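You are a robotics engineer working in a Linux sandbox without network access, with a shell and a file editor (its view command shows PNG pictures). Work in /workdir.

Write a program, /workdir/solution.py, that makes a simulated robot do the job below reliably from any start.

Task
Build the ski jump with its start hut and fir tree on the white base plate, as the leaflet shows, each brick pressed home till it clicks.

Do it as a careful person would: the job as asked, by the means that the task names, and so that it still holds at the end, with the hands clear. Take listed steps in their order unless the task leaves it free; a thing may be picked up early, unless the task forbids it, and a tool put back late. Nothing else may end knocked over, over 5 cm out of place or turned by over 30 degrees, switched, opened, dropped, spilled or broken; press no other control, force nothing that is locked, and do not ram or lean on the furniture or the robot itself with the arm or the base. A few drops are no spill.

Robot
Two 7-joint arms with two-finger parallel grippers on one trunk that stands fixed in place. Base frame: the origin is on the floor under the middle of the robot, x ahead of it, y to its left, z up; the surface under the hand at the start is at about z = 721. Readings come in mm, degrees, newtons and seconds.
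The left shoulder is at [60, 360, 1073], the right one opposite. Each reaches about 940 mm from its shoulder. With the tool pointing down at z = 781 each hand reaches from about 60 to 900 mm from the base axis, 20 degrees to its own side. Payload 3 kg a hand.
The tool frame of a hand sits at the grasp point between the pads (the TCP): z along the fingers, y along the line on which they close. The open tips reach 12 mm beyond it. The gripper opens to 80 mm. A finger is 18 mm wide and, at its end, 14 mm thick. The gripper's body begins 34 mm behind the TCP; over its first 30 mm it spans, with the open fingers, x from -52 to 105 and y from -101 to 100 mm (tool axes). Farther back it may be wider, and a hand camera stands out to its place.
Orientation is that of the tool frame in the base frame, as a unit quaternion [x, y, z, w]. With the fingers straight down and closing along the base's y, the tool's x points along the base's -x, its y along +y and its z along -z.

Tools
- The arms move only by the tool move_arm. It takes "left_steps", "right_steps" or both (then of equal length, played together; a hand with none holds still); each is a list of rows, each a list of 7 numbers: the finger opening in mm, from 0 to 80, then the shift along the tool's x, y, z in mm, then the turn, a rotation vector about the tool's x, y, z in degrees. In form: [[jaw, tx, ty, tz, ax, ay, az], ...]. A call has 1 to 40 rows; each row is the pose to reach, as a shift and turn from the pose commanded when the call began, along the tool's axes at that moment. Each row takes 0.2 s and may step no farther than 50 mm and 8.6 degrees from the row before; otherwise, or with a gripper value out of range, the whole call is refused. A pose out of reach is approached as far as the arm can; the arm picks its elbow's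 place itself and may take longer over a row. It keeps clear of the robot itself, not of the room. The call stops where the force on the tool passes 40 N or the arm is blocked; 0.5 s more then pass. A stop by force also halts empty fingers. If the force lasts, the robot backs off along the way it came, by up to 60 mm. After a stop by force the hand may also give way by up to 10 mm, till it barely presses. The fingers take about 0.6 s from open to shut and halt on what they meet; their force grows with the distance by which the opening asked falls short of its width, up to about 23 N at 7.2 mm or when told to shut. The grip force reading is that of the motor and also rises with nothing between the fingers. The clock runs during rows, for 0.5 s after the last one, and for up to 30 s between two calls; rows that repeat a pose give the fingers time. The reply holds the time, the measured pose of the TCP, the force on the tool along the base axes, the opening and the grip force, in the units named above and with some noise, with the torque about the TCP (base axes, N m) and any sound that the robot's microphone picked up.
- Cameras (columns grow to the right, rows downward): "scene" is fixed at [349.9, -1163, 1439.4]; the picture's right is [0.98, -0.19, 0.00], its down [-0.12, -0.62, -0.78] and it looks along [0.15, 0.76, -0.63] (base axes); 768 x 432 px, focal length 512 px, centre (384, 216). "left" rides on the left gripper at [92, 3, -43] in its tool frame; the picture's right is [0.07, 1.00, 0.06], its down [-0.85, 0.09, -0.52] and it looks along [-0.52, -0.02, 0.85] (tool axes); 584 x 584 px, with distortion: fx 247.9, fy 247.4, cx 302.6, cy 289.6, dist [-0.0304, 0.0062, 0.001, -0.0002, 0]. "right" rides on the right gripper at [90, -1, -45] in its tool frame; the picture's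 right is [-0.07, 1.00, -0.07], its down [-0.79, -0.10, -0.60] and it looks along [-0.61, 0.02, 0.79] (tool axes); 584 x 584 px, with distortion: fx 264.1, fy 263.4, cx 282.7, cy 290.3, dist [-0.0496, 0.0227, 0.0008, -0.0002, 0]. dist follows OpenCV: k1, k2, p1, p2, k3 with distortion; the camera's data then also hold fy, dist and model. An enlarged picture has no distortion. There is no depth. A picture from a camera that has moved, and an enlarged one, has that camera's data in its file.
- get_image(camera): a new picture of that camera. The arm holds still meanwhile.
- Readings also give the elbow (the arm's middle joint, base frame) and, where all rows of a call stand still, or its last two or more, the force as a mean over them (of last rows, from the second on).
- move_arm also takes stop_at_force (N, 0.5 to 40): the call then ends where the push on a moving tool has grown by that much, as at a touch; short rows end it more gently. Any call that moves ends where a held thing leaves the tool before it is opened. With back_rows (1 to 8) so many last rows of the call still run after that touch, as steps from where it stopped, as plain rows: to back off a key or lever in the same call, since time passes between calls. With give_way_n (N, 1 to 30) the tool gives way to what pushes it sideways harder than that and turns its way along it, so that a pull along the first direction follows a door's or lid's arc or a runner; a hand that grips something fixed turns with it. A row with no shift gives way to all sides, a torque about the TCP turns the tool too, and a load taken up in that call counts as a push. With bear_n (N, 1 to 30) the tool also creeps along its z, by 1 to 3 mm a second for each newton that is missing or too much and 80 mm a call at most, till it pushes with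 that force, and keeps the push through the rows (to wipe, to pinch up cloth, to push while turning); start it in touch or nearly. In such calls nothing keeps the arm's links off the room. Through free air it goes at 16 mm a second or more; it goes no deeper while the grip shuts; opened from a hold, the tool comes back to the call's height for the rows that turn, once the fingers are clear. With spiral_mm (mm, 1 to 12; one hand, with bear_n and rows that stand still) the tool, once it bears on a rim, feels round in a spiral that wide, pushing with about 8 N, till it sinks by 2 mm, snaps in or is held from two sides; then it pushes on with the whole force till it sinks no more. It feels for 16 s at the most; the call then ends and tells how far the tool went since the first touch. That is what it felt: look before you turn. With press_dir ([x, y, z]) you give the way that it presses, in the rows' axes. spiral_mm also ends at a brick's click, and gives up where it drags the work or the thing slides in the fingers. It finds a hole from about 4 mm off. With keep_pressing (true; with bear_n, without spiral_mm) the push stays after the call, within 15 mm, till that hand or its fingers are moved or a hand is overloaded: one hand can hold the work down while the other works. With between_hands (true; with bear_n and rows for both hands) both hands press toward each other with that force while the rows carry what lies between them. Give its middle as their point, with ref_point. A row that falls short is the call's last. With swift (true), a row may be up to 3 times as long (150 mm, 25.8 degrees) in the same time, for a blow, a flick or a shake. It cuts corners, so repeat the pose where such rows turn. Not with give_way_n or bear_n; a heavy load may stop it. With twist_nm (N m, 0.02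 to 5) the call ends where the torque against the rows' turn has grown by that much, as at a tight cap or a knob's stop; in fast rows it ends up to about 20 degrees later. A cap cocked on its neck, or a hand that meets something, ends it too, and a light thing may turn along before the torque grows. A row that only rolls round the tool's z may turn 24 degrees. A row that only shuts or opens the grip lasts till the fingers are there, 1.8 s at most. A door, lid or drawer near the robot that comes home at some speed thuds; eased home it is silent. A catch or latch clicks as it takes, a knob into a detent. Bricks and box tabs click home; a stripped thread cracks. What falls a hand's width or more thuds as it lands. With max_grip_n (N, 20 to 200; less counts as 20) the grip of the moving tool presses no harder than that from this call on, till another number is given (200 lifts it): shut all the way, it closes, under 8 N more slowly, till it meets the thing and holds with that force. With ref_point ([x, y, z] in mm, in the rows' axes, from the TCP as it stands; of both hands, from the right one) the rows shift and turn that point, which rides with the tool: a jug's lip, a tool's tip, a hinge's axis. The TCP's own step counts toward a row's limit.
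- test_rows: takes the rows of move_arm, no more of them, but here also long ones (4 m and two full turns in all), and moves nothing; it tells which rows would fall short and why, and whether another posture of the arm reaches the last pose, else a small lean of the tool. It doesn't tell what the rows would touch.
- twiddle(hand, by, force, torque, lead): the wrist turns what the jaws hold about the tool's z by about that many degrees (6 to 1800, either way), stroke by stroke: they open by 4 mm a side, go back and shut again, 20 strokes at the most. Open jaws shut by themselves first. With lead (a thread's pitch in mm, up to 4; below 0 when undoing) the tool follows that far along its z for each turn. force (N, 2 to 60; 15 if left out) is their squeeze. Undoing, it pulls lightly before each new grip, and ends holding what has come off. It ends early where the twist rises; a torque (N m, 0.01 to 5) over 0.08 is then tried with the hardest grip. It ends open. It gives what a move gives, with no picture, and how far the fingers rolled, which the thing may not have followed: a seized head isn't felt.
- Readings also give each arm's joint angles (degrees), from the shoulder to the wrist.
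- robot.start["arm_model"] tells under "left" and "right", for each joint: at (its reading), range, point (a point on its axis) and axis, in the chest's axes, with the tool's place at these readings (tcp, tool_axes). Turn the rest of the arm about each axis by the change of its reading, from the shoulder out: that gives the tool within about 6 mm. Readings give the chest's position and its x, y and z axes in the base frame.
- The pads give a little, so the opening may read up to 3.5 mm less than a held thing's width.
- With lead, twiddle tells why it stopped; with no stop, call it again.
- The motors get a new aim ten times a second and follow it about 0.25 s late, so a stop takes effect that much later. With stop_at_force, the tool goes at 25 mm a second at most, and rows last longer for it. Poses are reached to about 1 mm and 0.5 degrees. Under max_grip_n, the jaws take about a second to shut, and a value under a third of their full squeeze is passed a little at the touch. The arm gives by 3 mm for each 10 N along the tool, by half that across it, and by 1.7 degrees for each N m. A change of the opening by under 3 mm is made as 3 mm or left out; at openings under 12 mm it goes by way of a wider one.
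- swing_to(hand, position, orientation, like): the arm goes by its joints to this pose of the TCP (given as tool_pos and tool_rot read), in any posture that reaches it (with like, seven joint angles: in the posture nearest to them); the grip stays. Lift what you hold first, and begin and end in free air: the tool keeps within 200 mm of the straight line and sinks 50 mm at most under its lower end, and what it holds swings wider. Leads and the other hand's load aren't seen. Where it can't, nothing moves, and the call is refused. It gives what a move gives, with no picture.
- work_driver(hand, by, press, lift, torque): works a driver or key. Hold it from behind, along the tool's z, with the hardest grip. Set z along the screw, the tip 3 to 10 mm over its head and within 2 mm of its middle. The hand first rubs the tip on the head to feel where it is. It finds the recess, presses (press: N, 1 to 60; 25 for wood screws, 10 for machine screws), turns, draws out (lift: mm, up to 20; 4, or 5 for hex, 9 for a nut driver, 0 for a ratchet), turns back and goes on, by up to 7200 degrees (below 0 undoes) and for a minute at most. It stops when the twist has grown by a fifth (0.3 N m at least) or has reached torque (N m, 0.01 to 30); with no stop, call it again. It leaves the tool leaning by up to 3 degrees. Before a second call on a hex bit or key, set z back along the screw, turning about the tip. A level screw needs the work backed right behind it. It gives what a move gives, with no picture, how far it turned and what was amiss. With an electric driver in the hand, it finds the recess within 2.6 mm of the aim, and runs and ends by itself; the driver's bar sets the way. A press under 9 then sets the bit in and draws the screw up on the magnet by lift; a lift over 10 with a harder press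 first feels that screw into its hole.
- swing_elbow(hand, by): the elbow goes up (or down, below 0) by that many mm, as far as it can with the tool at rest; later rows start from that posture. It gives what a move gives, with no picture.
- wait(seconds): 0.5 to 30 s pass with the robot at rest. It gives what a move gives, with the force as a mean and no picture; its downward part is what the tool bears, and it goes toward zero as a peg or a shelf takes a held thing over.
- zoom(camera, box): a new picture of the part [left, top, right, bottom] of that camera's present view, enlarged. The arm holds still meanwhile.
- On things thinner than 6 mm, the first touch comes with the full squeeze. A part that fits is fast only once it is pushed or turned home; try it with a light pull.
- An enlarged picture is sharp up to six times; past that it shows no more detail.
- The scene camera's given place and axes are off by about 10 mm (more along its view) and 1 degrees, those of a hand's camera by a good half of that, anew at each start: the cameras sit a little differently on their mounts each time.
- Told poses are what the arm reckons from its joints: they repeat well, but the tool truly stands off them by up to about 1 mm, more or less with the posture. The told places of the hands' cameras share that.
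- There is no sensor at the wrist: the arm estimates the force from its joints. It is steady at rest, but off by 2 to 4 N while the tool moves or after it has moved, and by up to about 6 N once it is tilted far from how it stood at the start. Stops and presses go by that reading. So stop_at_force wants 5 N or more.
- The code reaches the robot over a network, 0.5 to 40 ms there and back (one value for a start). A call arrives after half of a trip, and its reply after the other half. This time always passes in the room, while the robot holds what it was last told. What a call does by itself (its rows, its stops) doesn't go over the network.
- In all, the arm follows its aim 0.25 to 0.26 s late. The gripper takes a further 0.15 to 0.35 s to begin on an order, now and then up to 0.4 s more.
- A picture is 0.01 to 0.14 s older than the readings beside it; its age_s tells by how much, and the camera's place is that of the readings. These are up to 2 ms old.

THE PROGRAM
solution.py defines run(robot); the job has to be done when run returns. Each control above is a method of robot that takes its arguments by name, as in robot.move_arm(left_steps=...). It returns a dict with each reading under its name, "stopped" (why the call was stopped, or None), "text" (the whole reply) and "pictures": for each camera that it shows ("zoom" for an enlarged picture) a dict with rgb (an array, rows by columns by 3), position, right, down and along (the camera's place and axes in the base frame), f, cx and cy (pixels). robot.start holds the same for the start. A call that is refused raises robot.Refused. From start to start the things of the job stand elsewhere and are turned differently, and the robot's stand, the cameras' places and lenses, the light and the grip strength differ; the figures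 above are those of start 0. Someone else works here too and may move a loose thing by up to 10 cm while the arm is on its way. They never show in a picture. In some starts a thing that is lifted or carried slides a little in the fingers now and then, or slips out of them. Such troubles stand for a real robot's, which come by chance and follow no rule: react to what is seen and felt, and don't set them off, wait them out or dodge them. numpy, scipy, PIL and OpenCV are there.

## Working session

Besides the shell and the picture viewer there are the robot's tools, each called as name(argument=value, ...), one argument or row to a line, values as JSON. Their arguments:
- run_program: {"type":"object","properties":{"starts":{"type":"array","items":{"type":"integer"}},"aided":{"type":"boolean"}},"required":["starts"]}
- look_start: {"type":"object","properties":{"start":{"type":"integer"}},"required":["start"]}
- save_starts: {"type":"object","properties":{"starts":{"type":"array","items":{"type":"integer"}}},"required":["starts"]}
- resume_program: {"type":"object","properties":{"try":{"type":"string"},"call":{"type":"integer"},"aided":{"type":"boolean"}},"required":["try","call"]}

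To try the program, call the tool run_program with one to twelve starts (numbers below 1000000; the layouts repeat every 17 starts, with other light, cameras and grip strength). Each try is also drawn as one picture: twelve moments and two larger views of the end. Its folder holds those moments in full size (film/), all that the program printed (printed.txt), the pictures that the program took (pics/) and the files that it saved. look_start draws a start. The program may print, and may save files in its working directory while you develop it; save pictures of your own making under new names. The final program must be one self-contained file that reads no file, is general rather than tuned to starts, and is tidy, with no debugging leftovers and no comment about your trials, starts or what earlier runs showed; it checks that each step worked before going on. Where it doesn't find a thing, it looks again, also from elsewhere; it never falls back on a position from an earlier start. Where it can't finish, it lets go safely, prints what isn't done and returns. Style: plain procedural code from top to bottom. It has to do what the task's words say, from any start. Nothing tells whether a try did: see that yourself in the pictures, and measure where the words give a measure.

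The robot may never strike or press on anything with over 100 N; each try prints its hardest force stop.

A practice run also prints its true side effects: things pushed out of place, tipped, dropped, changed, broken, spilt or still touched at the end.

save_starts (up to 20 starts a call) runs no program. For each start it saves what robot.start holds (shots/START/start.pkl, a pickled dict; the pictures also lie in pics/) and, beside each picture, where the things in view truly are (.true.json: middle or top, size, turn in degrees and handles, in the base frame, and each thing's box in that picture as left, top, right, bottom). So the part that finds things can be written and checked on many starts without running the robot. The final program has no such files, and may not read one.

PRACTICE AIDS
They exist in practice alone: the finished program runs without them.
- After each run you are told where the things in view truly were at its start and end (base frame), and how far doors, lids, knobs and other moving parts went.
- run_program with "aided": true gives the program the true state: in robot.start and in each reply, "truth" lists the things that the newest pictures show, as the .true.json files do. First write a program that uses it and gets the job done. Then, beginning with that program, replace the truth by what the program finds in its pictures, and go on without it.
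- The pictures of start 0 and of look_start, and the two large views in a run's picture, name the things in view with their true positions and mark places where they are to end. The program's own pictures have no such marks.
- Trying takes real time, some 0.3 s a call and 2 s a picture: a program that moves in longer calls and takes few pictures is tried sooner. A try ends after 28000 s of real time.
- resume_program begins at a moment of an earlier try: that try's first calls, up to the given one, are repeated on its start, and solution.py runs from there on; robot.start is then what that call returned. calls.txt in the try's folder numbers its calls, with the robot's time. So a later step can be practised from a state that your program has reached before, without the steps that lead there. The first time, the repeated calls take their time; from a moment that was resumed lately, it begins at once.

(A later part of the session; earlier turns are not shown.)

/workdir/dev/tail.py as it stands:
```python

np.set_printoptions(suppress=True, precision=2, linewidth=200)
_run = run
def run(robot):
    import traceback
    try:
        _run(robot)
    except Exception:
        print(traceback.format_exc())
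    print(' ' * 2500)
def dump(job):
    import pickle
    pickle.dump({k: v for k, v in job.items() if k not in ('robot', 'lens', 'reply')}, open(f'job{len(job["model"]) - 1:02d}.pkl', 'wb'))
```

run_program(
  starts=[0,1,2],
  aided=true,
)

```text
start 0: the program ran to its end; ended at 224 s after 165 calls; force stops 0; side effects: the hand isn't clear of jump; picture: runs/017_start0/film.png
truly, at the start (base frame, mm): white base plate middle [567.0, -448.0, 727.0], turned 130.0 degrees; grey two-by-four brick middle [541.0, -629.0, 733.0], turned 136.0 degrees; grey two-by-two brick middle [401.0, -418.0, 733.0], turned 82.0 degrees; blue two-by-three sloped brick middle [388.0, -249.0, 733.0], turned -58.0 degrees; red two-by-four brick middle [648.0, -668.0, 733.0], turned -125.0 degrees; blue two-by-three sloped brick middle [702.0, -613.0, 733.0], turned 59.0 degrees; grey two-by-two brick middle [586.0, -704.0, 733.0], turned 142.0 degrees; blue two-by-three sloped brick middle [782.0, -771.0, 733.0], turned -55.0 degrees; blue one-by-two building tile middle [349.0, -337.0, 724.0], turned -86.0 degrees; orange two-by-two sloped brick middle [519.0, -551.0, 733.0], turned 93.0 degrees; yellow three-by-four building plate middle [796.0, -636.0, 727.0], turned 25.0 degrees; red one-by-two window frame middle [641.0, -577.0, 743.0], turned -51.0 degrees; red one-by-two window frame middle [435.0, -138.0, 743.0], turned 139.0 degrees; black two-by-four building plate middle [282.0, -148.0, 727.0], turned -54.0 degrees; brown two-by-two brick middle [484.0, -265.0, 733.0], turned -61.0 degrees; red two-by-two sloped brick middle [527.0, -307.0, 733.0], turned 92.0 degrees
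truly, at the end (base frame, mm): white base plate middle [566.0, -449.0, 727.0], turned 130.0 degrees; grey two-by-four brick middle [500.0, -421.0, 739.0], turned -50.0 degrees; grey two-by-two brick middle [531.0, -457.0, 739.0], turned -50.0 degrees; blue two-by-three sloped brick middle [557.0, -488.0, 739.0], turned -50.0 degrees; red two-by-four brick middle [500.0, -421.0, 759.0], turned 130.0 degrees; blue two-by-three sloped brick middle [537.0, -463.0, 759.0], turned -50.0 degrees; grey two-by-two brick middle [490.0, -408.0, 778.0], turned 40.0 degrees; blue two-by-three sloped brick middle [782.0, -771.0, 733.0], turned -55.0 degrees; blue one-by-two building tile middle [349.0, -337.0, 724.0], turned -86.0 degrees; orange two-by-two sloped brick middle [519.0, -551.0, 733.0], turned 93.0 degrees; yellow three-by-four building plate middle [796.0, -636.0, 727.0], turned 25.0 degrees; red one-by-two window frame middle [641.0, -577.0, 743.0], turned -51.0 degrees; red one-by-two window frame middle [435.0, -138.0, 743.0], turned 139.0 degrees; black two-by-four building plate middle [282.0, -148.0, 727.0], turned -54.0 degrees; brown two-by-two brick middle [484.0, -265.0, 733.0], turned -61.0 degrees; red two-by-two sloped brick middle [527.0, -307.0, 733.0], turned 92.0 degrees

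start 1: the program ran to its end; ended at 224 s after 165 calls; force stops 0; side effects: the hand isn't clear of jump; picture: runs/017_start1/film.png
truly, at the start (base frame, mm): white base plate middle [625.0, -280.0, 730.0], turned 139.0 degrees; grey two-by-four brick middle [364.0, -89.0, 737.0], turned 115.0 degrees; grey two-by-two brick middle [453.0, -278.0, 737.0], turned 144.0 degrees; blue two-by-three sloped brick middle [797.0, -569.0, 737.0], turned -114.0 degrees; red two-by-four brick middle [389.0, -33.0, 737.0], turned -46.0 degrees; blue two-by-three sloped brick middle [673.0, -496.0, 737.0], turned 131.0 degrees; grey two-by-two brick middle [537.0, -36.0, 737.0], turned 152.0 degrees; blue two-by-three sloped brick middle [709.0, -574.0, 737.0], turned -37.0 degrees; blue one-by-two building tile middle [475.0, -133.0, 728.0], turned -49.0 degrees; orange two-by-two sloped brick middle [847.0, -453.0, 737.0], turned 156.0 degrees; yellow three-by-four building plate middle [927.0, -470.0, 730.0], turned -45.0 degrees; red one-by-two window frame middle [657.0, -434.0, 746.0], turned -49.0 degrees; red one-by-two window frame middle [506.0, -85.0, 746.0], turned 138.0 degrees; black two-by-four building plate middle [304.0, -110.0, 730.0], turned -66.0 degrees; brown two-by-two brick middle [456.0, -22.0, 737.0], turned -26.0 degrees; red two-by-two sloped brick middle [525.0, -174.0, 737.0], turned 127.0 degrees
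truly, at the end (base frame, mm): white base plate middle [627.0, -281.0, 730.0], turned 139.0 degrees; grey two-by-four brick middle [558.0, -263.0, 743.0], turned -41.0 degrees; grey two-by-two brick middle [594.0, -295.0, 743.0], turned 49.0 degrees; blue two-by-three sloped brick middle [624.0, -321.0, 743.0], turned -41.0 degrees; red two-by-four brick middle [558.0, -263.0, 762.0], turned 139.0 degrees; blue two-by-three sloped brick middle [600.0, -300.0, 762.0], turned -41.0 degrees; grey two-by-two brick middle [546.0, -253.0, 782.0], turned 139.0 degrees; blue two-by-three sloped brick middle [709.0, -574.0, 737.0], turned -37.0 degrees; blue one-by-two building tile middle [475.0, -133.0, 728.0], turned -49.0 degrees; orange two-by-two sloped brick middle [847.0, -453.0, 737.0], turned 156.0 degrees; yellow three-by-four building plate middle [927.0, -470.0, 730.0], turned -45.0 degrees; red one-by-two window frame middle [657.0, -434.0, 746.0], turned -49.0 degrees; red one-by-two window frame middle [506.0, -85.0, 746.0], turned 138.0 degrees; black two-by-four building plate middle [304.0, -110.0, 730.0], turned -66.0 degrees; brown two-by-two brick middle [456.0, -22.0, 737.0], turned -26.0 degrees; red two-by-two sloped brick middle [525.0, -174.0, 737.0], turned 127.0 degrees

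start 2: the program ran to its end; ended at 120 s after 66 calls; force stops 0; side effects: none; picture: runs/017_start2/film.png
truly, at the start (base frame, mm): white base plate middle [615.0, -395.0, 726.0], turned 116.0 degrees; grey two-by-four brick middle [824.0, -725.0, 732.0], turned 92.0 degrees; grey two-by-two brick middle [555.0, -217.0, 732.0], turned 140.0 degrees; blue two-by-three sloped brick middle [429.0, -214.0, 732.0], turned -31.0 degrees; red two-by-four brick middle [325.0, -101.0, 732.0], turned -64.0 degrees; blue two-by-three sloped brick middle [485.0, -113.0, 732.0], turned 107.0 degrees; grey two-by-two brick middle [699.0, -666.0, 732.0], turned 119.0 degrees; blue two-by-three sloped brick middle [635.0, -710.0, 732.0], turned 126.0 degrees; blue one-by-two building tile middle [441.0, -131.0, 724.0], turned -40.0 degrees; orange two-by-two sloped brick middle [448.0, -389.0, 732.0], turned 141.0 degrees; yellow three-by-four building plate middle [732.0, -530.0, 726.0], turned -50.0 degrees; red one-by-two window frame middle [524.0, -519.0, 742.0], turned -40.0 degrees; red one-by-two window frame middle [397.0, -252.0, 742.0], turned 150.0 degrees; black two-by-four building plate middle [419.0, -43.0, 726.0], turned -55.0 degrees; brown two-by-two brick middle [492.0, -8.0, 732.0], turned -19.0 degrees; red two-by-two sloped brick middle [589.0, -634.0, 732.0], turned 127.0 degrees
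truly, at the end (base frame, mm): white base plate middle [615.0, -395.0, 726.0], turned 116.0 degrees; grey two-by-four brick middle [554.0, -346.0, 743.0], turned -52.0 degrees; grey two-by-two brick middle [555.0, -217.0, 732.0], turned 140.0 degrees; blue two-by-three sloped brick middle [429.0, -214.0, 732.0], turned -31.0 degrees; red two-by-four brick middle [325.0, -101.0, 732.0], turned -64.0 degrees; blue two-by-three sloped brick middle [485.0, -113.0, 732.0], turned 107.0 degrees; grey two-by-two brick middle [699.0, -666.0, 732.0], turned 119.0 degrees; blue two-by-three sloped brick middle [635.0, -710.0, 732.0], turned 126.0 degrees; blue one-by-two building tile middle [441.0, -131.0, 724.0], turned -40.0 degrees; orange two-by-two sloped brick middle [448.0, -389.0, 732.0], turned 141.0 degrees; yellow three-by-four building plate middle [732.0, -530.0, 726.0], turned -50.0 degrees; red one-by-two window frame middle [524.0, -519.0, 742.0], turned -40.0 degrees; red one-by-two window frame middle [397.0, -252.0, 742.0], turned 150.0 degrees; black two-by-four building plate middle [419.0, -43.0, 726.0], turned -55.0 degrees; brown two-by-two brick middle [492.0, -8.0, 732.0], turned -19.0 degrees; red two-by-two sloped brick middle [589.0, -634.0, 732.0], turned 127.0 degrees
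```

```bash
cd /workdir; ls; ls runs 2>/dev/null | tail -5; cat dev/lg; cat dev/mk.sh; wc -l src/*.py
```

```text
__pycache__
dev
pics
rect.py
runs
shots
solution.py
src
start0
truth.py
016_start1
016_start2
017_start0
017_start1
017_start2
#!/bin/bash
cut -c1-230 /workdir/runs/$1/printed.txt | grep -v '^ *$' | sed 's/  */ /g; s/\[ /[/g; s/\. / /g; s/\.\]/]/g'
#!/bin/bash
cd /workdir
cat src/p[0-9].py > solution.py
if [ "$1" = final ]; then sed -i '/#D$/d' solution.py; else cat dev/tail.py >> solution.py; fi
python -m pyflakes solution.py 2>/dev/null; python -m py_compile solution.py; wc -l solution.py
  205 src/p1.py
  228 src/p2.py
  169 src/p3.py
  190 src/p4.py
  182 src/p5.py
  159 src/p6.py
 1133 total
```

```bash
cd /workdir; cat src/p1.py src/p2.py
```

```text
"""Builds the ski jump, its start hut and the fir tree on the white base plate.

The right arm does the work. Its camera is calibrated on the plate's studs, and every
piece is found, followed in the fingers and checked by fitting its edges to pictures.
Lengths are in mm, angles in degrees, and poses are 4 x 4 matrices in the base frame.
"""
import cv2
import numpy as np
from numpy.linalg import inv, norm
from scipy import ndimage
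from scipy.optimize import least_squares, linear_sum_assignment
from scipy.spatial import cKDTree
from scipy.spatial.transform import Rotation

PITCH, TALL, FLAT = 16.0, 19.2, 6.4
STUD_H, STUD_R, HOLE_R, LIP, GAP, BEVEL = 4.1, 4.6, 2.92, 6.9, 0.15, 0.13
TIP = 12.1
SHOULDER = np.array([60.0, -360.0, 1073.0])
X, Y, Z = np.eye(3)
UPRIGHT, ANY = (0, 1, 5), (0, 1, 2, 3, 4, 5)

# Studs along x and y, height, form and the least turn that looks the same. Slopes fall toward +x.
KINDS = {
    "2x4 brick": (4, 2, TALL, "box", 180),
    "2x2 brick": (2, 2, TALL, "box", 90),
    "round brick": (2, 2, TALL, "round", 90),
    "2x3 slope": (3, 2, TALL, "slope", 360),
    "2x2 slope": (2, 2, TALL, "slope", 360),
    "window": (2, 1, 2 * TALL, "box", 180),
    "tile": (2, 1, FLAT, "tile", 180),
    "2x4 plate": (4, 2, FLAT, "box", 180),
    "3x4 plate": (4, 3, FLAT, "box", 180),
    "4x4 plate": (4, 4, FLAT, "box", 90),
}
HUES = {"red": -3, "brown": 18, "orange": 22, "yellow": 45, "green": 130, "blue": 222}

# The leaflet's order: colour, kind, middle (in studs from the plate's left and front edge),
# height over the plate (in plates) and turn.
STEPS = [
    ("grey", "2x4 brick", 2, 2, 0, 0),
    ("grey", "2x2 brick", 5, 2, 0, 0),
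    ("red", "2x4 brick", 2, 2, 3, 0),
    ("blue", "2x3 slope", 7.5, 2, 0, 0),
    ("grey", "2x2 brick", 1, 2, 6, 0),
    ("blue", "2x3 slope", 5.5, 2, 3, 0),
    ("blue", "tile", 9.5, 2, 0, 90),
    ("blue", "2x3 slope", 3.5, 2, 6, 0),
    ("yellow", "3x4 plate", 1.5, 2, 9, 90),
    ("orange", "2x2 slope", 11, 2, 0, 180),
    ("red", "window", 1, 3.5, 10, 0),
    ("red", "window", 1, 0.5, 10, 0),
    ("brown", "2x2 brick", 9, 6, 0, 0),
    ("black", "2x4 plate", 1, 2, 16, 90),
    ("red", "2x2 slope", 1, 3, 17, 90),
    ("red", "2x2 slope", 1, 1, 17, -90),
    ("green", "4x4 plate", 9, 6, 3, 0),
    ("green", "2x2 brick", 9, 6, 4, 0),
    ("green", "round brick", 9, 6, 7, 0),
]


# ---------------------------------------------------------------- geometry

def unit(v):
    return v / np.maximum(norm(v, axis=-1, keepdims=True), 1e-9)


def wrap(angle, period=360):
    return (angle + period / 2) % period - period / 2


def pose(position, rotation):
    T = np.eye(4)
    T[:3, :3], T[:3, 3] = rotation, position
    return T


def motion(v):
    return pose(v[:3], Rotation.from_rotvec(v[3:], degrees=True).as_matrix())


def vec(T):
    return np.r_[T[:3, 3], Rotation.from_matrix(T[:3, :3]).as_rotvec(degrees=True)]


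def level(x=0.0, y=0.0, z=0.0, yaw=0.0):
    return motion([x, y, z, 0, 0, yaw])


def nudged(T, v):
    """T shifted along, and turned in place about, the base axes."""
    return pose(T[:3, 3] + v[:3], motion(v)[:3, :3] @ T[:3, :3])


def heading(v):
    return np.degrees(np.arctan2(v[1], v[0]))


def apply(T, points):
    return np.asarray(points, float) @ T[:3, :3].T + T[:3, 3]


def circle(n):
    angle = 2 * np.pi * np.arange(n) / n
    return np.c_[np.cos(angle), np.sin(angle), np.zeros(n)]


def prism(corners, axis, low, high, step=1.5):
    """Edge samples (point, tangent, both face normals) and face planes of a convex prism."""
    corners = np.array(corners, float)
    following = np.roll(corners, -1, 0)
    normals = unit(np.cross(following - corners, axis))
    normals *= np.sign(((corners - corners.mean(0)) * normals).sum(1))[:, None]
    edges, planes = [], [np.r_[axis, high], np.r_[-axis, -low]]
    lo, hi = axis * low, axis * high
    for a, b, normal, before in zip(corners, following, normals, np.roll(normals, 1, 0)):
        planes.append(np.r_[normal, normal @ a])
        for p, q, other in ((a + lo, b + lo, -axis), (a + hi, b + hi, axis), (a + lo, a + hi, before)):
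            n = max(1, round(norm(q - p) / step))
            points = p + np.outer((np.arange(n) + 0.5) / n, q - p)
            edges.append(np.c_[points, np.tile(np.r_[unit(q - p), normal, other], (n, 1))])
    return np.vstack(edges), np.array(planes)


def box(low, high):
    return np.r_[np.c_[np.eye(3), high], -np.c_[np.eye(3), low]]


def make_shape(nx, ny, height, form, period, radii=(STUD_R, HOLE_R), step=1.5):
    """A piece with its origin in the middle of its underside."""
    a, b = nx * PITCH / 2 - GAP, ny * PITCH / 2 - GAP
    if form == "round":
        edges, body = prism(a * circle(48), Z, 0, height)
    else:
        front = [[a, 0, LIP], [PITCH - a - GAP, 0, height]] if form == "slope" else [[a, 0, height]]
        edges, body = prism([[-a, 0, 0], [a, 0, 0], *front, [-a, 0, height]], Y, -b, b, step)
    edges[:, :3] -= BEVEL * (edges[:, 6:9] + edges[:, 9:]) * (1 - (edges[:, 6:9] * edges[:, 9:]).sum(1))[:, None]
    rows = {"slope": 1, "tile": 0}.get(form, nx)
    studs = np.array([[PITCH * (i - (nx - 1) / 2), PITCH * (j - (ny - 1) / 2), height + STUD_H]
                      for i in range(rows) for j in range(ny)])
    ring = circle(12)
    rims = [np.c_[stud + radius * ring, np.cross(Z, ring), np.tile(Z, (12, 1)), np.zeros((12, 3))]
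            for radius in radii for stud in studs]
    solids = [body]
    if rows:
        solids.append(box(studs.min(0) - [STUD_R, STUD_R, STUD_H], studs.max(0) + [STUD_R, STUD_R, 0]))
    return dict(edges=np.vstack([edges, *rims]), solids=solids, studs=studs, form=form, period=period,
                size=np.array([2 * a, 2 * b, height]))


SHAPES = {kind: make_shape(*numbers) for kind, numbers in KINDS.items()}
SHAPES["base plate"] = make_shape(12, 8, FLAT, "box", 180, [HOLE_R], 3)


def solids_of(parts):
    """The face planes of all convex solids in a list of (shape, pose)."""
    solids = []
    for shape, T in parts:
        for planes in shape["solids"]:
            normals = planes[:, :3] @ T[:3, :3].T
            solids.append(np.c_[normals, planes[:, 3] + normals @ T[:3, 3]])
    return solids


def pierce(planes, start, ray):
    """How far along their rays lines enter and leave a convex solid."""
    rate = ray @ planes[:, :3].T
    rate = np.where(abs(rate) < 1e-9, 1e-9, rate)
    far = (planes[:, 3] - start @ planes[:, :3].T) / rate
    return np.where(rate < 0, far, -np.inf).max(-1), np.where(rate > 0, far, np.inf).min(-1)


def in_sight(points, eye, parts):
    free, ray = np.ones(len(points), bool), unit(eye - points)
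    for planes in solids_of(parts):
        enter, leave = pierce(planes, points, ray)
        free &= leave < np.maximum(enter, 0) + 0.3
    return free


def seen_edges(parts, eye, screens=()):
    """Points and tangents of the outlines and creases that can be seen from the eye."""
    found = []
    for shape, T in parts:
        edges = shape["edges"]
        ray = apply(inv(T), eye) - edges[:, :3]
        one, other = (ray * edges[:, 6:9]).sum(1) > 0, (ray * edges[:, 9:]).sum(1) > 0
        sharp = (edges[:, 6:9] * edges[:, 9:]).sum(1) < 0.9
        edges = edges[(one ^ other) | (one & other & sharp)]
        found.append(np.c_[apply(T, edges[:, :3]), edges[:, 3:6] @ T[:3, :3].T])
    found = np.vstack(found)
    return found[in_sight(found[:, :3], eye, [*parts, *screens])]


def skyline(points, parts, margin):
    """The height of the parts at each point's place, with the parts widened by the margin."""
    top, foot = np.full(len(points), -np.inf), points * [1, 1, 0]
    for shape, T in parts:
        near = np.flatnonzero(norm(foot[:, :2] - T[:2, 3], axis=1) < norm(shape["size"]) + 2 * abs(margin))
        for planes in solids_of([(shape, T)]):
            planes[:, 3] += margin * norm(planes[:, :2], axis=1)
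            enter, leave = pierce(planes, foot[near], Z)
            top[near] = np.maximum(top[near], np.where(leave > enter, leave, -np.inf))
    return top


# ---------------------------------------------------------------- pictures

def told_camera(picture):
    axes = np.c_[picture["right"], picture["down"], picture["along"]]
    return pose(picture["position"], Rotation.from_matrix(axes).as_matrix())


def make_view(picture):
    tones = cv2.GaussianBlur(16 * np.sqrt(picture["rgb"].astype(np.float32) + 10), (0, 0), 0.9)
    return dict(picture, tones=tones, told=told_camera(picture), cam=told_camera(picture), screens=[])


def pixels(view, points):
    local = apply(inv(view["cam"]), points)
    return view["f"] * local[..., :2] / np.maximum(local[..., 2:], 1e-3) + [view["cx"] - 0.5, view["cy"] - 0.5]


def framed(view, uv):
    return ((uv > 4) & (uv < np.array(view["rgb"].shape[1::-1]) - 5)).all(-1)


def sample(image, uv):
    uv = np.clip(uv, -1, 2000).astype(np.float32)
    return cv2.remap(image, uv[..., 0], uv[..., 1], cv2.INTER_LINEAR, borderMode=cv2.BORDER_REPLICATE)


def square(centre, half, step):
    """A level grid of points round the centre."""
    x, y = np.meshgrid(np.arange(-half, half, step), np.arange(-half, half, step))
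    return np.dstack([x, y, 0 * x]) + centre


def match_edges(view, edges, T, reach):
    """For each model edge sample, the best picture edge across it within reach."""
    points = apply(T, edges[:, :3])
    uv = pixels(view, points)
    along = unit(pixels(view, apply(T, edges[:, :3] + 0.1 * edges[:, 3:])) - uv)
    across = np.c_[along[:, 1], -along[:, 0]]
    scale = view["f"] / np.maximum(apply(inv(view["cam"]), points)[:, 2], 30)
    span = np.clip(reach * scale, 1.5, 60)[:, None]
    steps = np.arange(-np.ceil(span.max()) - 2, np.ceil(span.max()) + 3)
    line = uv[:, None] + steps[None, :, None] * across[:, None]
    profile = sum(sample(view["tones"], line + k * along[:, None]) for k in (-1.5, 0, 1.5)) / 3
    slope = norm(profile[:, 2:] - profile[:, :-2], axis=2) / 2
    a, b, c = slope[:, :-2], slope[:, 1:-1], slope[:, 2:]
    offset = steps[2:-2] + np.clip(0.5 * (a - c) / np.minimum(a - 2 * b + c, -1e-6), -1, 1)
    b = np.where((b >= a) & (b > c) & (abs(offset) <= span), b, 0)
    best = np.arange(len(uv)), (b / (b + 15) * np.exp(-(offset / span) ** 2)).argmax(1)
    return uv + offset[best][:, None] * across, across / scale[:, None], b[best] ** 2 / (b[best] ** 2 + 16)


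def misfit(views, edges, matches, T):
    return np.concatenate([((pixels(view, apply(T, seen[:, :3])) - at) * across).sum(1)
                           for view, seen, (at, across, _) in zip(views, edges, matches)])


def fit(views, parts, T, free, reaches=(3, 2, 1.2, 0.8, 0.5, 0.5), screens=()):
    """Moves a body till its edges lie on those in the views.

    Returns its pose, the share of its edges in sight that agree, and how many are in sight.
    """
    edges = []
    for view in views:
        hiding = [(shape, inv(T) @ at) for shape, at in [*screens, *view["screens"]]]
        seen = seen_edges(parts, apply(inv(T), view["cam"][:3, 3]), hiding)
        edges.append(seen[framed(view, pixels(view, apply(T, seen[:, :3])))])
    views, edges = [view for view, seen in zip(views, edges) if len(seen) > 15], [e for e in edges if len(e) > 15]
    if not views:
        return T, 0.0, 0
    axes = np.eye(6)[list(free)]
    for reach in reaches:
        matches = [match_edges(view, seen, T, reach) for view, seen in zip(views, edges)]
        strength = np.concatenate([match[2] for match in matches])
        pixel = norm(np.vstack([match[1] for match in matches]), axis=1)
        error = misfit(views, edges, matches, T)
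        slopes = np.array([misfit(views, edges, matches, nudged(T, 0.01 * axis)) - error for axis in axes]).T / 0.01
        change = np.zeros(len(axes))
        for _ in range(6):
            weight = strength / (1 + ((error + slopes @ change) / np.maximum(0.35 * reach, 0.6 * pixel)) ** 2) ** 2
            weighted = slopes.T * weight
            change = -np.linalg.solve(weighted @ slopes + 0.05 * np.eye(len(axes)), weighted @ error)
        T = nudged(T, change @ axes)
    agree = strength * np.exp(-(misfit(views, edges, matches, T) / np.maximum(0.3, pixel)) ** 2)
    return T, float(agree.mean()), len(agree)


def alone(kind):
    return [(SHAPES[kind], np.eye(4))]


def find_lattice(view, centre):
    """The pose of the bare base plate from its grid of hollow studs, or None. Needs no exact height."""
    grid = square(centre, 220, 0.6)
    uv = pixels(view, grid)
    grey = sample(view["rgb"], uv).min(2).astype(np.float32)
    around = cv2.GaussianBlur(cv2.morphologyEx(grey, cv2.MORPH_CLOSE, np.ones((15, 15))), (0, 0), 2)
    dark = cv2.GaussianBlur(grey, (0, 0), 5) - cv2.GaussianBlur(grey, (0, 0), 2.5)
    inside = ndimage.binary_erosion(framed(view, uv), iterations=6)
    holes = grid[(dark == ndimage.maximum_filter(dark, 25)) & (dark > 2) & (around > 90) & inside]
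    flat = holes[:, 0] + 1j * holes[:, 1]
    pairs = cKDTree(holes).query_pairs(19, output_type="ndarray")
    links = flat[pairs[:, 0]] - flat[pairs[:, 1]]
    links = links[abs(links) > 13]
    if len(links) < 60:
        return None
    votes = abs((links[:, None] / links) ** 4 - 1) < 0.3
    pitch = np.mean(links[votes[votes.sum(1).argmax()]] ** 4) ** 0.25
    apart = (flat - flat[:, None]) / pitch
    near = (abs(apart) < 3.2) & (abs(apart - np.round(apart)) < 0.2)
    seed = near.sum(1).argmax()
    good, cells = near[seed], np.round(np.c_[apart[seed].real, apart[seed].imag])
    for radius in (5, 8, 14):
        warp = cv2.findHomography(holes[good, :2], cells[good])[0] if good.sum() > 12 else None
        if warp is None:
            return None
        exact = cv2.perspectiveTransform(holes[None, :, :2], warp)[0]
        cells = np.round(exact)
        good = (norm(exact - cells, axis=1) < 0.15) & (norm(cells, axis=1) < radius)
    windows = [turned - [i + 5.5, j + 3.5] for turned in (cells, cells[:, ::-1] * [1, -1])
               for i in range(-11, 1) for j in range(-7, 1)]
    cells = max(windows, key=lambda c: (good & (abs(c) < [6, 4]).all(1)).sum())
    good &= (abs(cells) < [6, 4]).all(1)
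    if good.sum() < 65 or (np.ptp(cells[good], axis=0) < [11, 7]).any():
        return None
    rays = apply(inv(view["cam"]), holes[good])
    _, turn, shift = cv2.solvePnP(np.c_[cells[good] * PITCH, np.zeros(good.sum())],
                                  np.ascontiguousarray(rays[:, :2] / rays[:, 2:]), np.eye(3), None)
    T = view["cam"] @ pose(shift[:, 0], cv2.Rodrigues(turn)[0]) @ level(z=-FLAT - STUD_H)
    T, score, _ = max((fit([view], alone("base plate"), T @ level(z=rise), ANY, (2, 1.2, 0.8, 0.5, 0.5))
                       for rise in (0, 2)), key=lambda result: result[1])
    return T if score > 0.4 else None


def edge_field(view, grid):
    """The picture's edges laid onto a level grid: strength 0 to 1, at twice the angle of their normal."""
    uv = pixels(view, grid)
    tones = sample(view["tones"], uv)
    field = ((cv2.Sobel(tones, cv2.CV_32F, 1, 0) + 1j * cv2.Sobel(tones, cv2.CV_32F, 0, 1)) ** 2).sum(2) / 64
    return field / (abs(field) + 50) * framed(view, uv)


def propose(view, centre, half, kinds, least=0.35):
    """Likely poses of upright pieces near the centre, by sliding their top edges over the picture."""
    step = 1.25
    pad = int(max(norm(SHAPES[kind]["size"][:2]) for kind in kinds) / 2 / step) + 2
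    grid = square(centre, half + pad * step, step)
    n = len(grid) - 2 * pad
    fields, maps, proposals = {}, {}, []
    for kind in kinds:
        edges = seen_edges(alone(kind), 1e4 * Z)
        edges = edges[np.linspace(0, len(edges) - 1, int(4 * np.sqrt(len(edges)))).astype(int)]
        layers = np.round(edges[:, 2] * 3 / FLAT).astype(int)
        best, best_yaw = np.zeros((n, n), np.int16), np.zeros((n, n))
        for yaw in np.arange(0, SHAPES[kind]["period"], 260 / norm(SHAPES[kind]["size"][:2])):
            turn = level(yaw=yaw)
            cells = np.round(apply(turn, edges[:, :3])[:, :2] / step).astype(int) + pad
            slants = np.round(heading(apply(turn, edges[:, 3:]).T) / 15).astype(int) % 12
            total = np.zeros((n, n), np.int16)
            for (i, j), layer, slant in zip(cells.tolist(), layers.tolist(), slants.tolist()):
                if layer not in fields:
                    fields[layer] = edge_field(view, grid + Z * layer * FLAT / 3)
                if (layer, slant) not in maps:
                    maps[layer, slant] = (-100 * fields[layer] * np.exp(-1j * np.pi * slant / 6)).real.astype(np.int16)
                total += maps[layer, slant][j:j + n, i:i + n]
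            best_yaw[total > best] = yaw
            best = np.maximum(best, total)
        for _ in range(8):
            j, i = np.unravel_index(best.argmax(), best.shape)
            if best[j, i] < 100 * least * len(edges):
                break
            proposals.append((kind, level(*grid[j + pad, i + pad], best_yaw[j, i])))
            best[max(j - 6, 0):j + 7, max(i - 6, 0):i + 7] = 0
    return proposals


def parts_of(pieces):
    return [(SHAPES[piece["kind"]], piece["T"]) for piece in pieces]


def shell(piece, grow):
    """Points on the piece's edges, moved outward by so much."""
    shape = SHAPES[piece["kind"]]
    return apply(piece["T"], shape["edges"][::2, :3] * (1 + [2, 2, 0] / shape["size"] * grow))


def on_show(view, piece, others):
    """Whether the piece lies well inside the picture, and little of it is hidden."""
    free = in_sight(shell(piece, -2), view["cam"][:3, 3], parts_of(others) + view["screens"])
    return framed(view, pixels(view, shell(piece, 5))).all() and free.mean() > 0.75


def overlap(piece, other):
    return any((skyline(shell(a, -1), parts_of([b]), -1) > a["T"][2, 3] + 2).mean() > 0.05
               for a, b in ((piece, other), (other, piece)))


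def tint_of(view, piece):
    """The piece's hue and saturation, as the angle and length of a complex number."""
    rgb = np.median(sample(view["rgb"], pixels(view, shell(piece, -2))[None]), axis=1)
    hue, saturation, value = cv2.cvtColor(rgb[None].astype(np.float32) / 255, cv2.COLOR_RGB2HSV)[0, 0]
    return saturation * value / max(value, 0.25) * np.exp(1j * np.radians(hue))


def colour_gap(tint, colour):
    """How badly a tint suits a colour; glare pales a colour, but leaves its hue."""
    if colour not in HUES:
        return abs(tint)
    along = tint * np.exp(-1j * np.radians(HUES[colour]))
    return abs(along - max(along.real, 0.4))


def detect(view, centre, half, wanted):
    """Upright pieces of the wanted (colour, kind); of rival readings, that which explains most edges counts."""
    found, pieces = [], []
    for kind, T in propose(view, centre, half, sorted({kind for _, kind in wanted})):
        T, score, n = fit([view], alone(kind), T, UPRIGHT, (2, 1.2, 0.8, 0.6))
        share = n / len(seen_edges([(SHAPES[kind], T)], view["cam"][:3, 3]))
        if score > 0.52 and share > 0.4:
            found.append(dict(kind=kind, T=T, weight=share * len(seen_edges(alone(kind), 1e4 * Z)) * (score - 0.4)))
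            found[-1]["score"] = score  #D
    for piece in sorted(found, key=lambda p: -p["weight"]):
        piece["tint"] = tint_of(view, piece)
        gap = min(colour_gap(piece["tint"], colour) for colour, kind in wanted if kind == piece["kind"])
        if gap < (0.25 if piece["kind"] == "tile" else 0.5) and not any(overlap(piece, p) for p in pieces):
            pieces.append(piece)
    return [piece for k, piece in enumerate(pieces) if on_show(view, piece, pieces[:k])]
```

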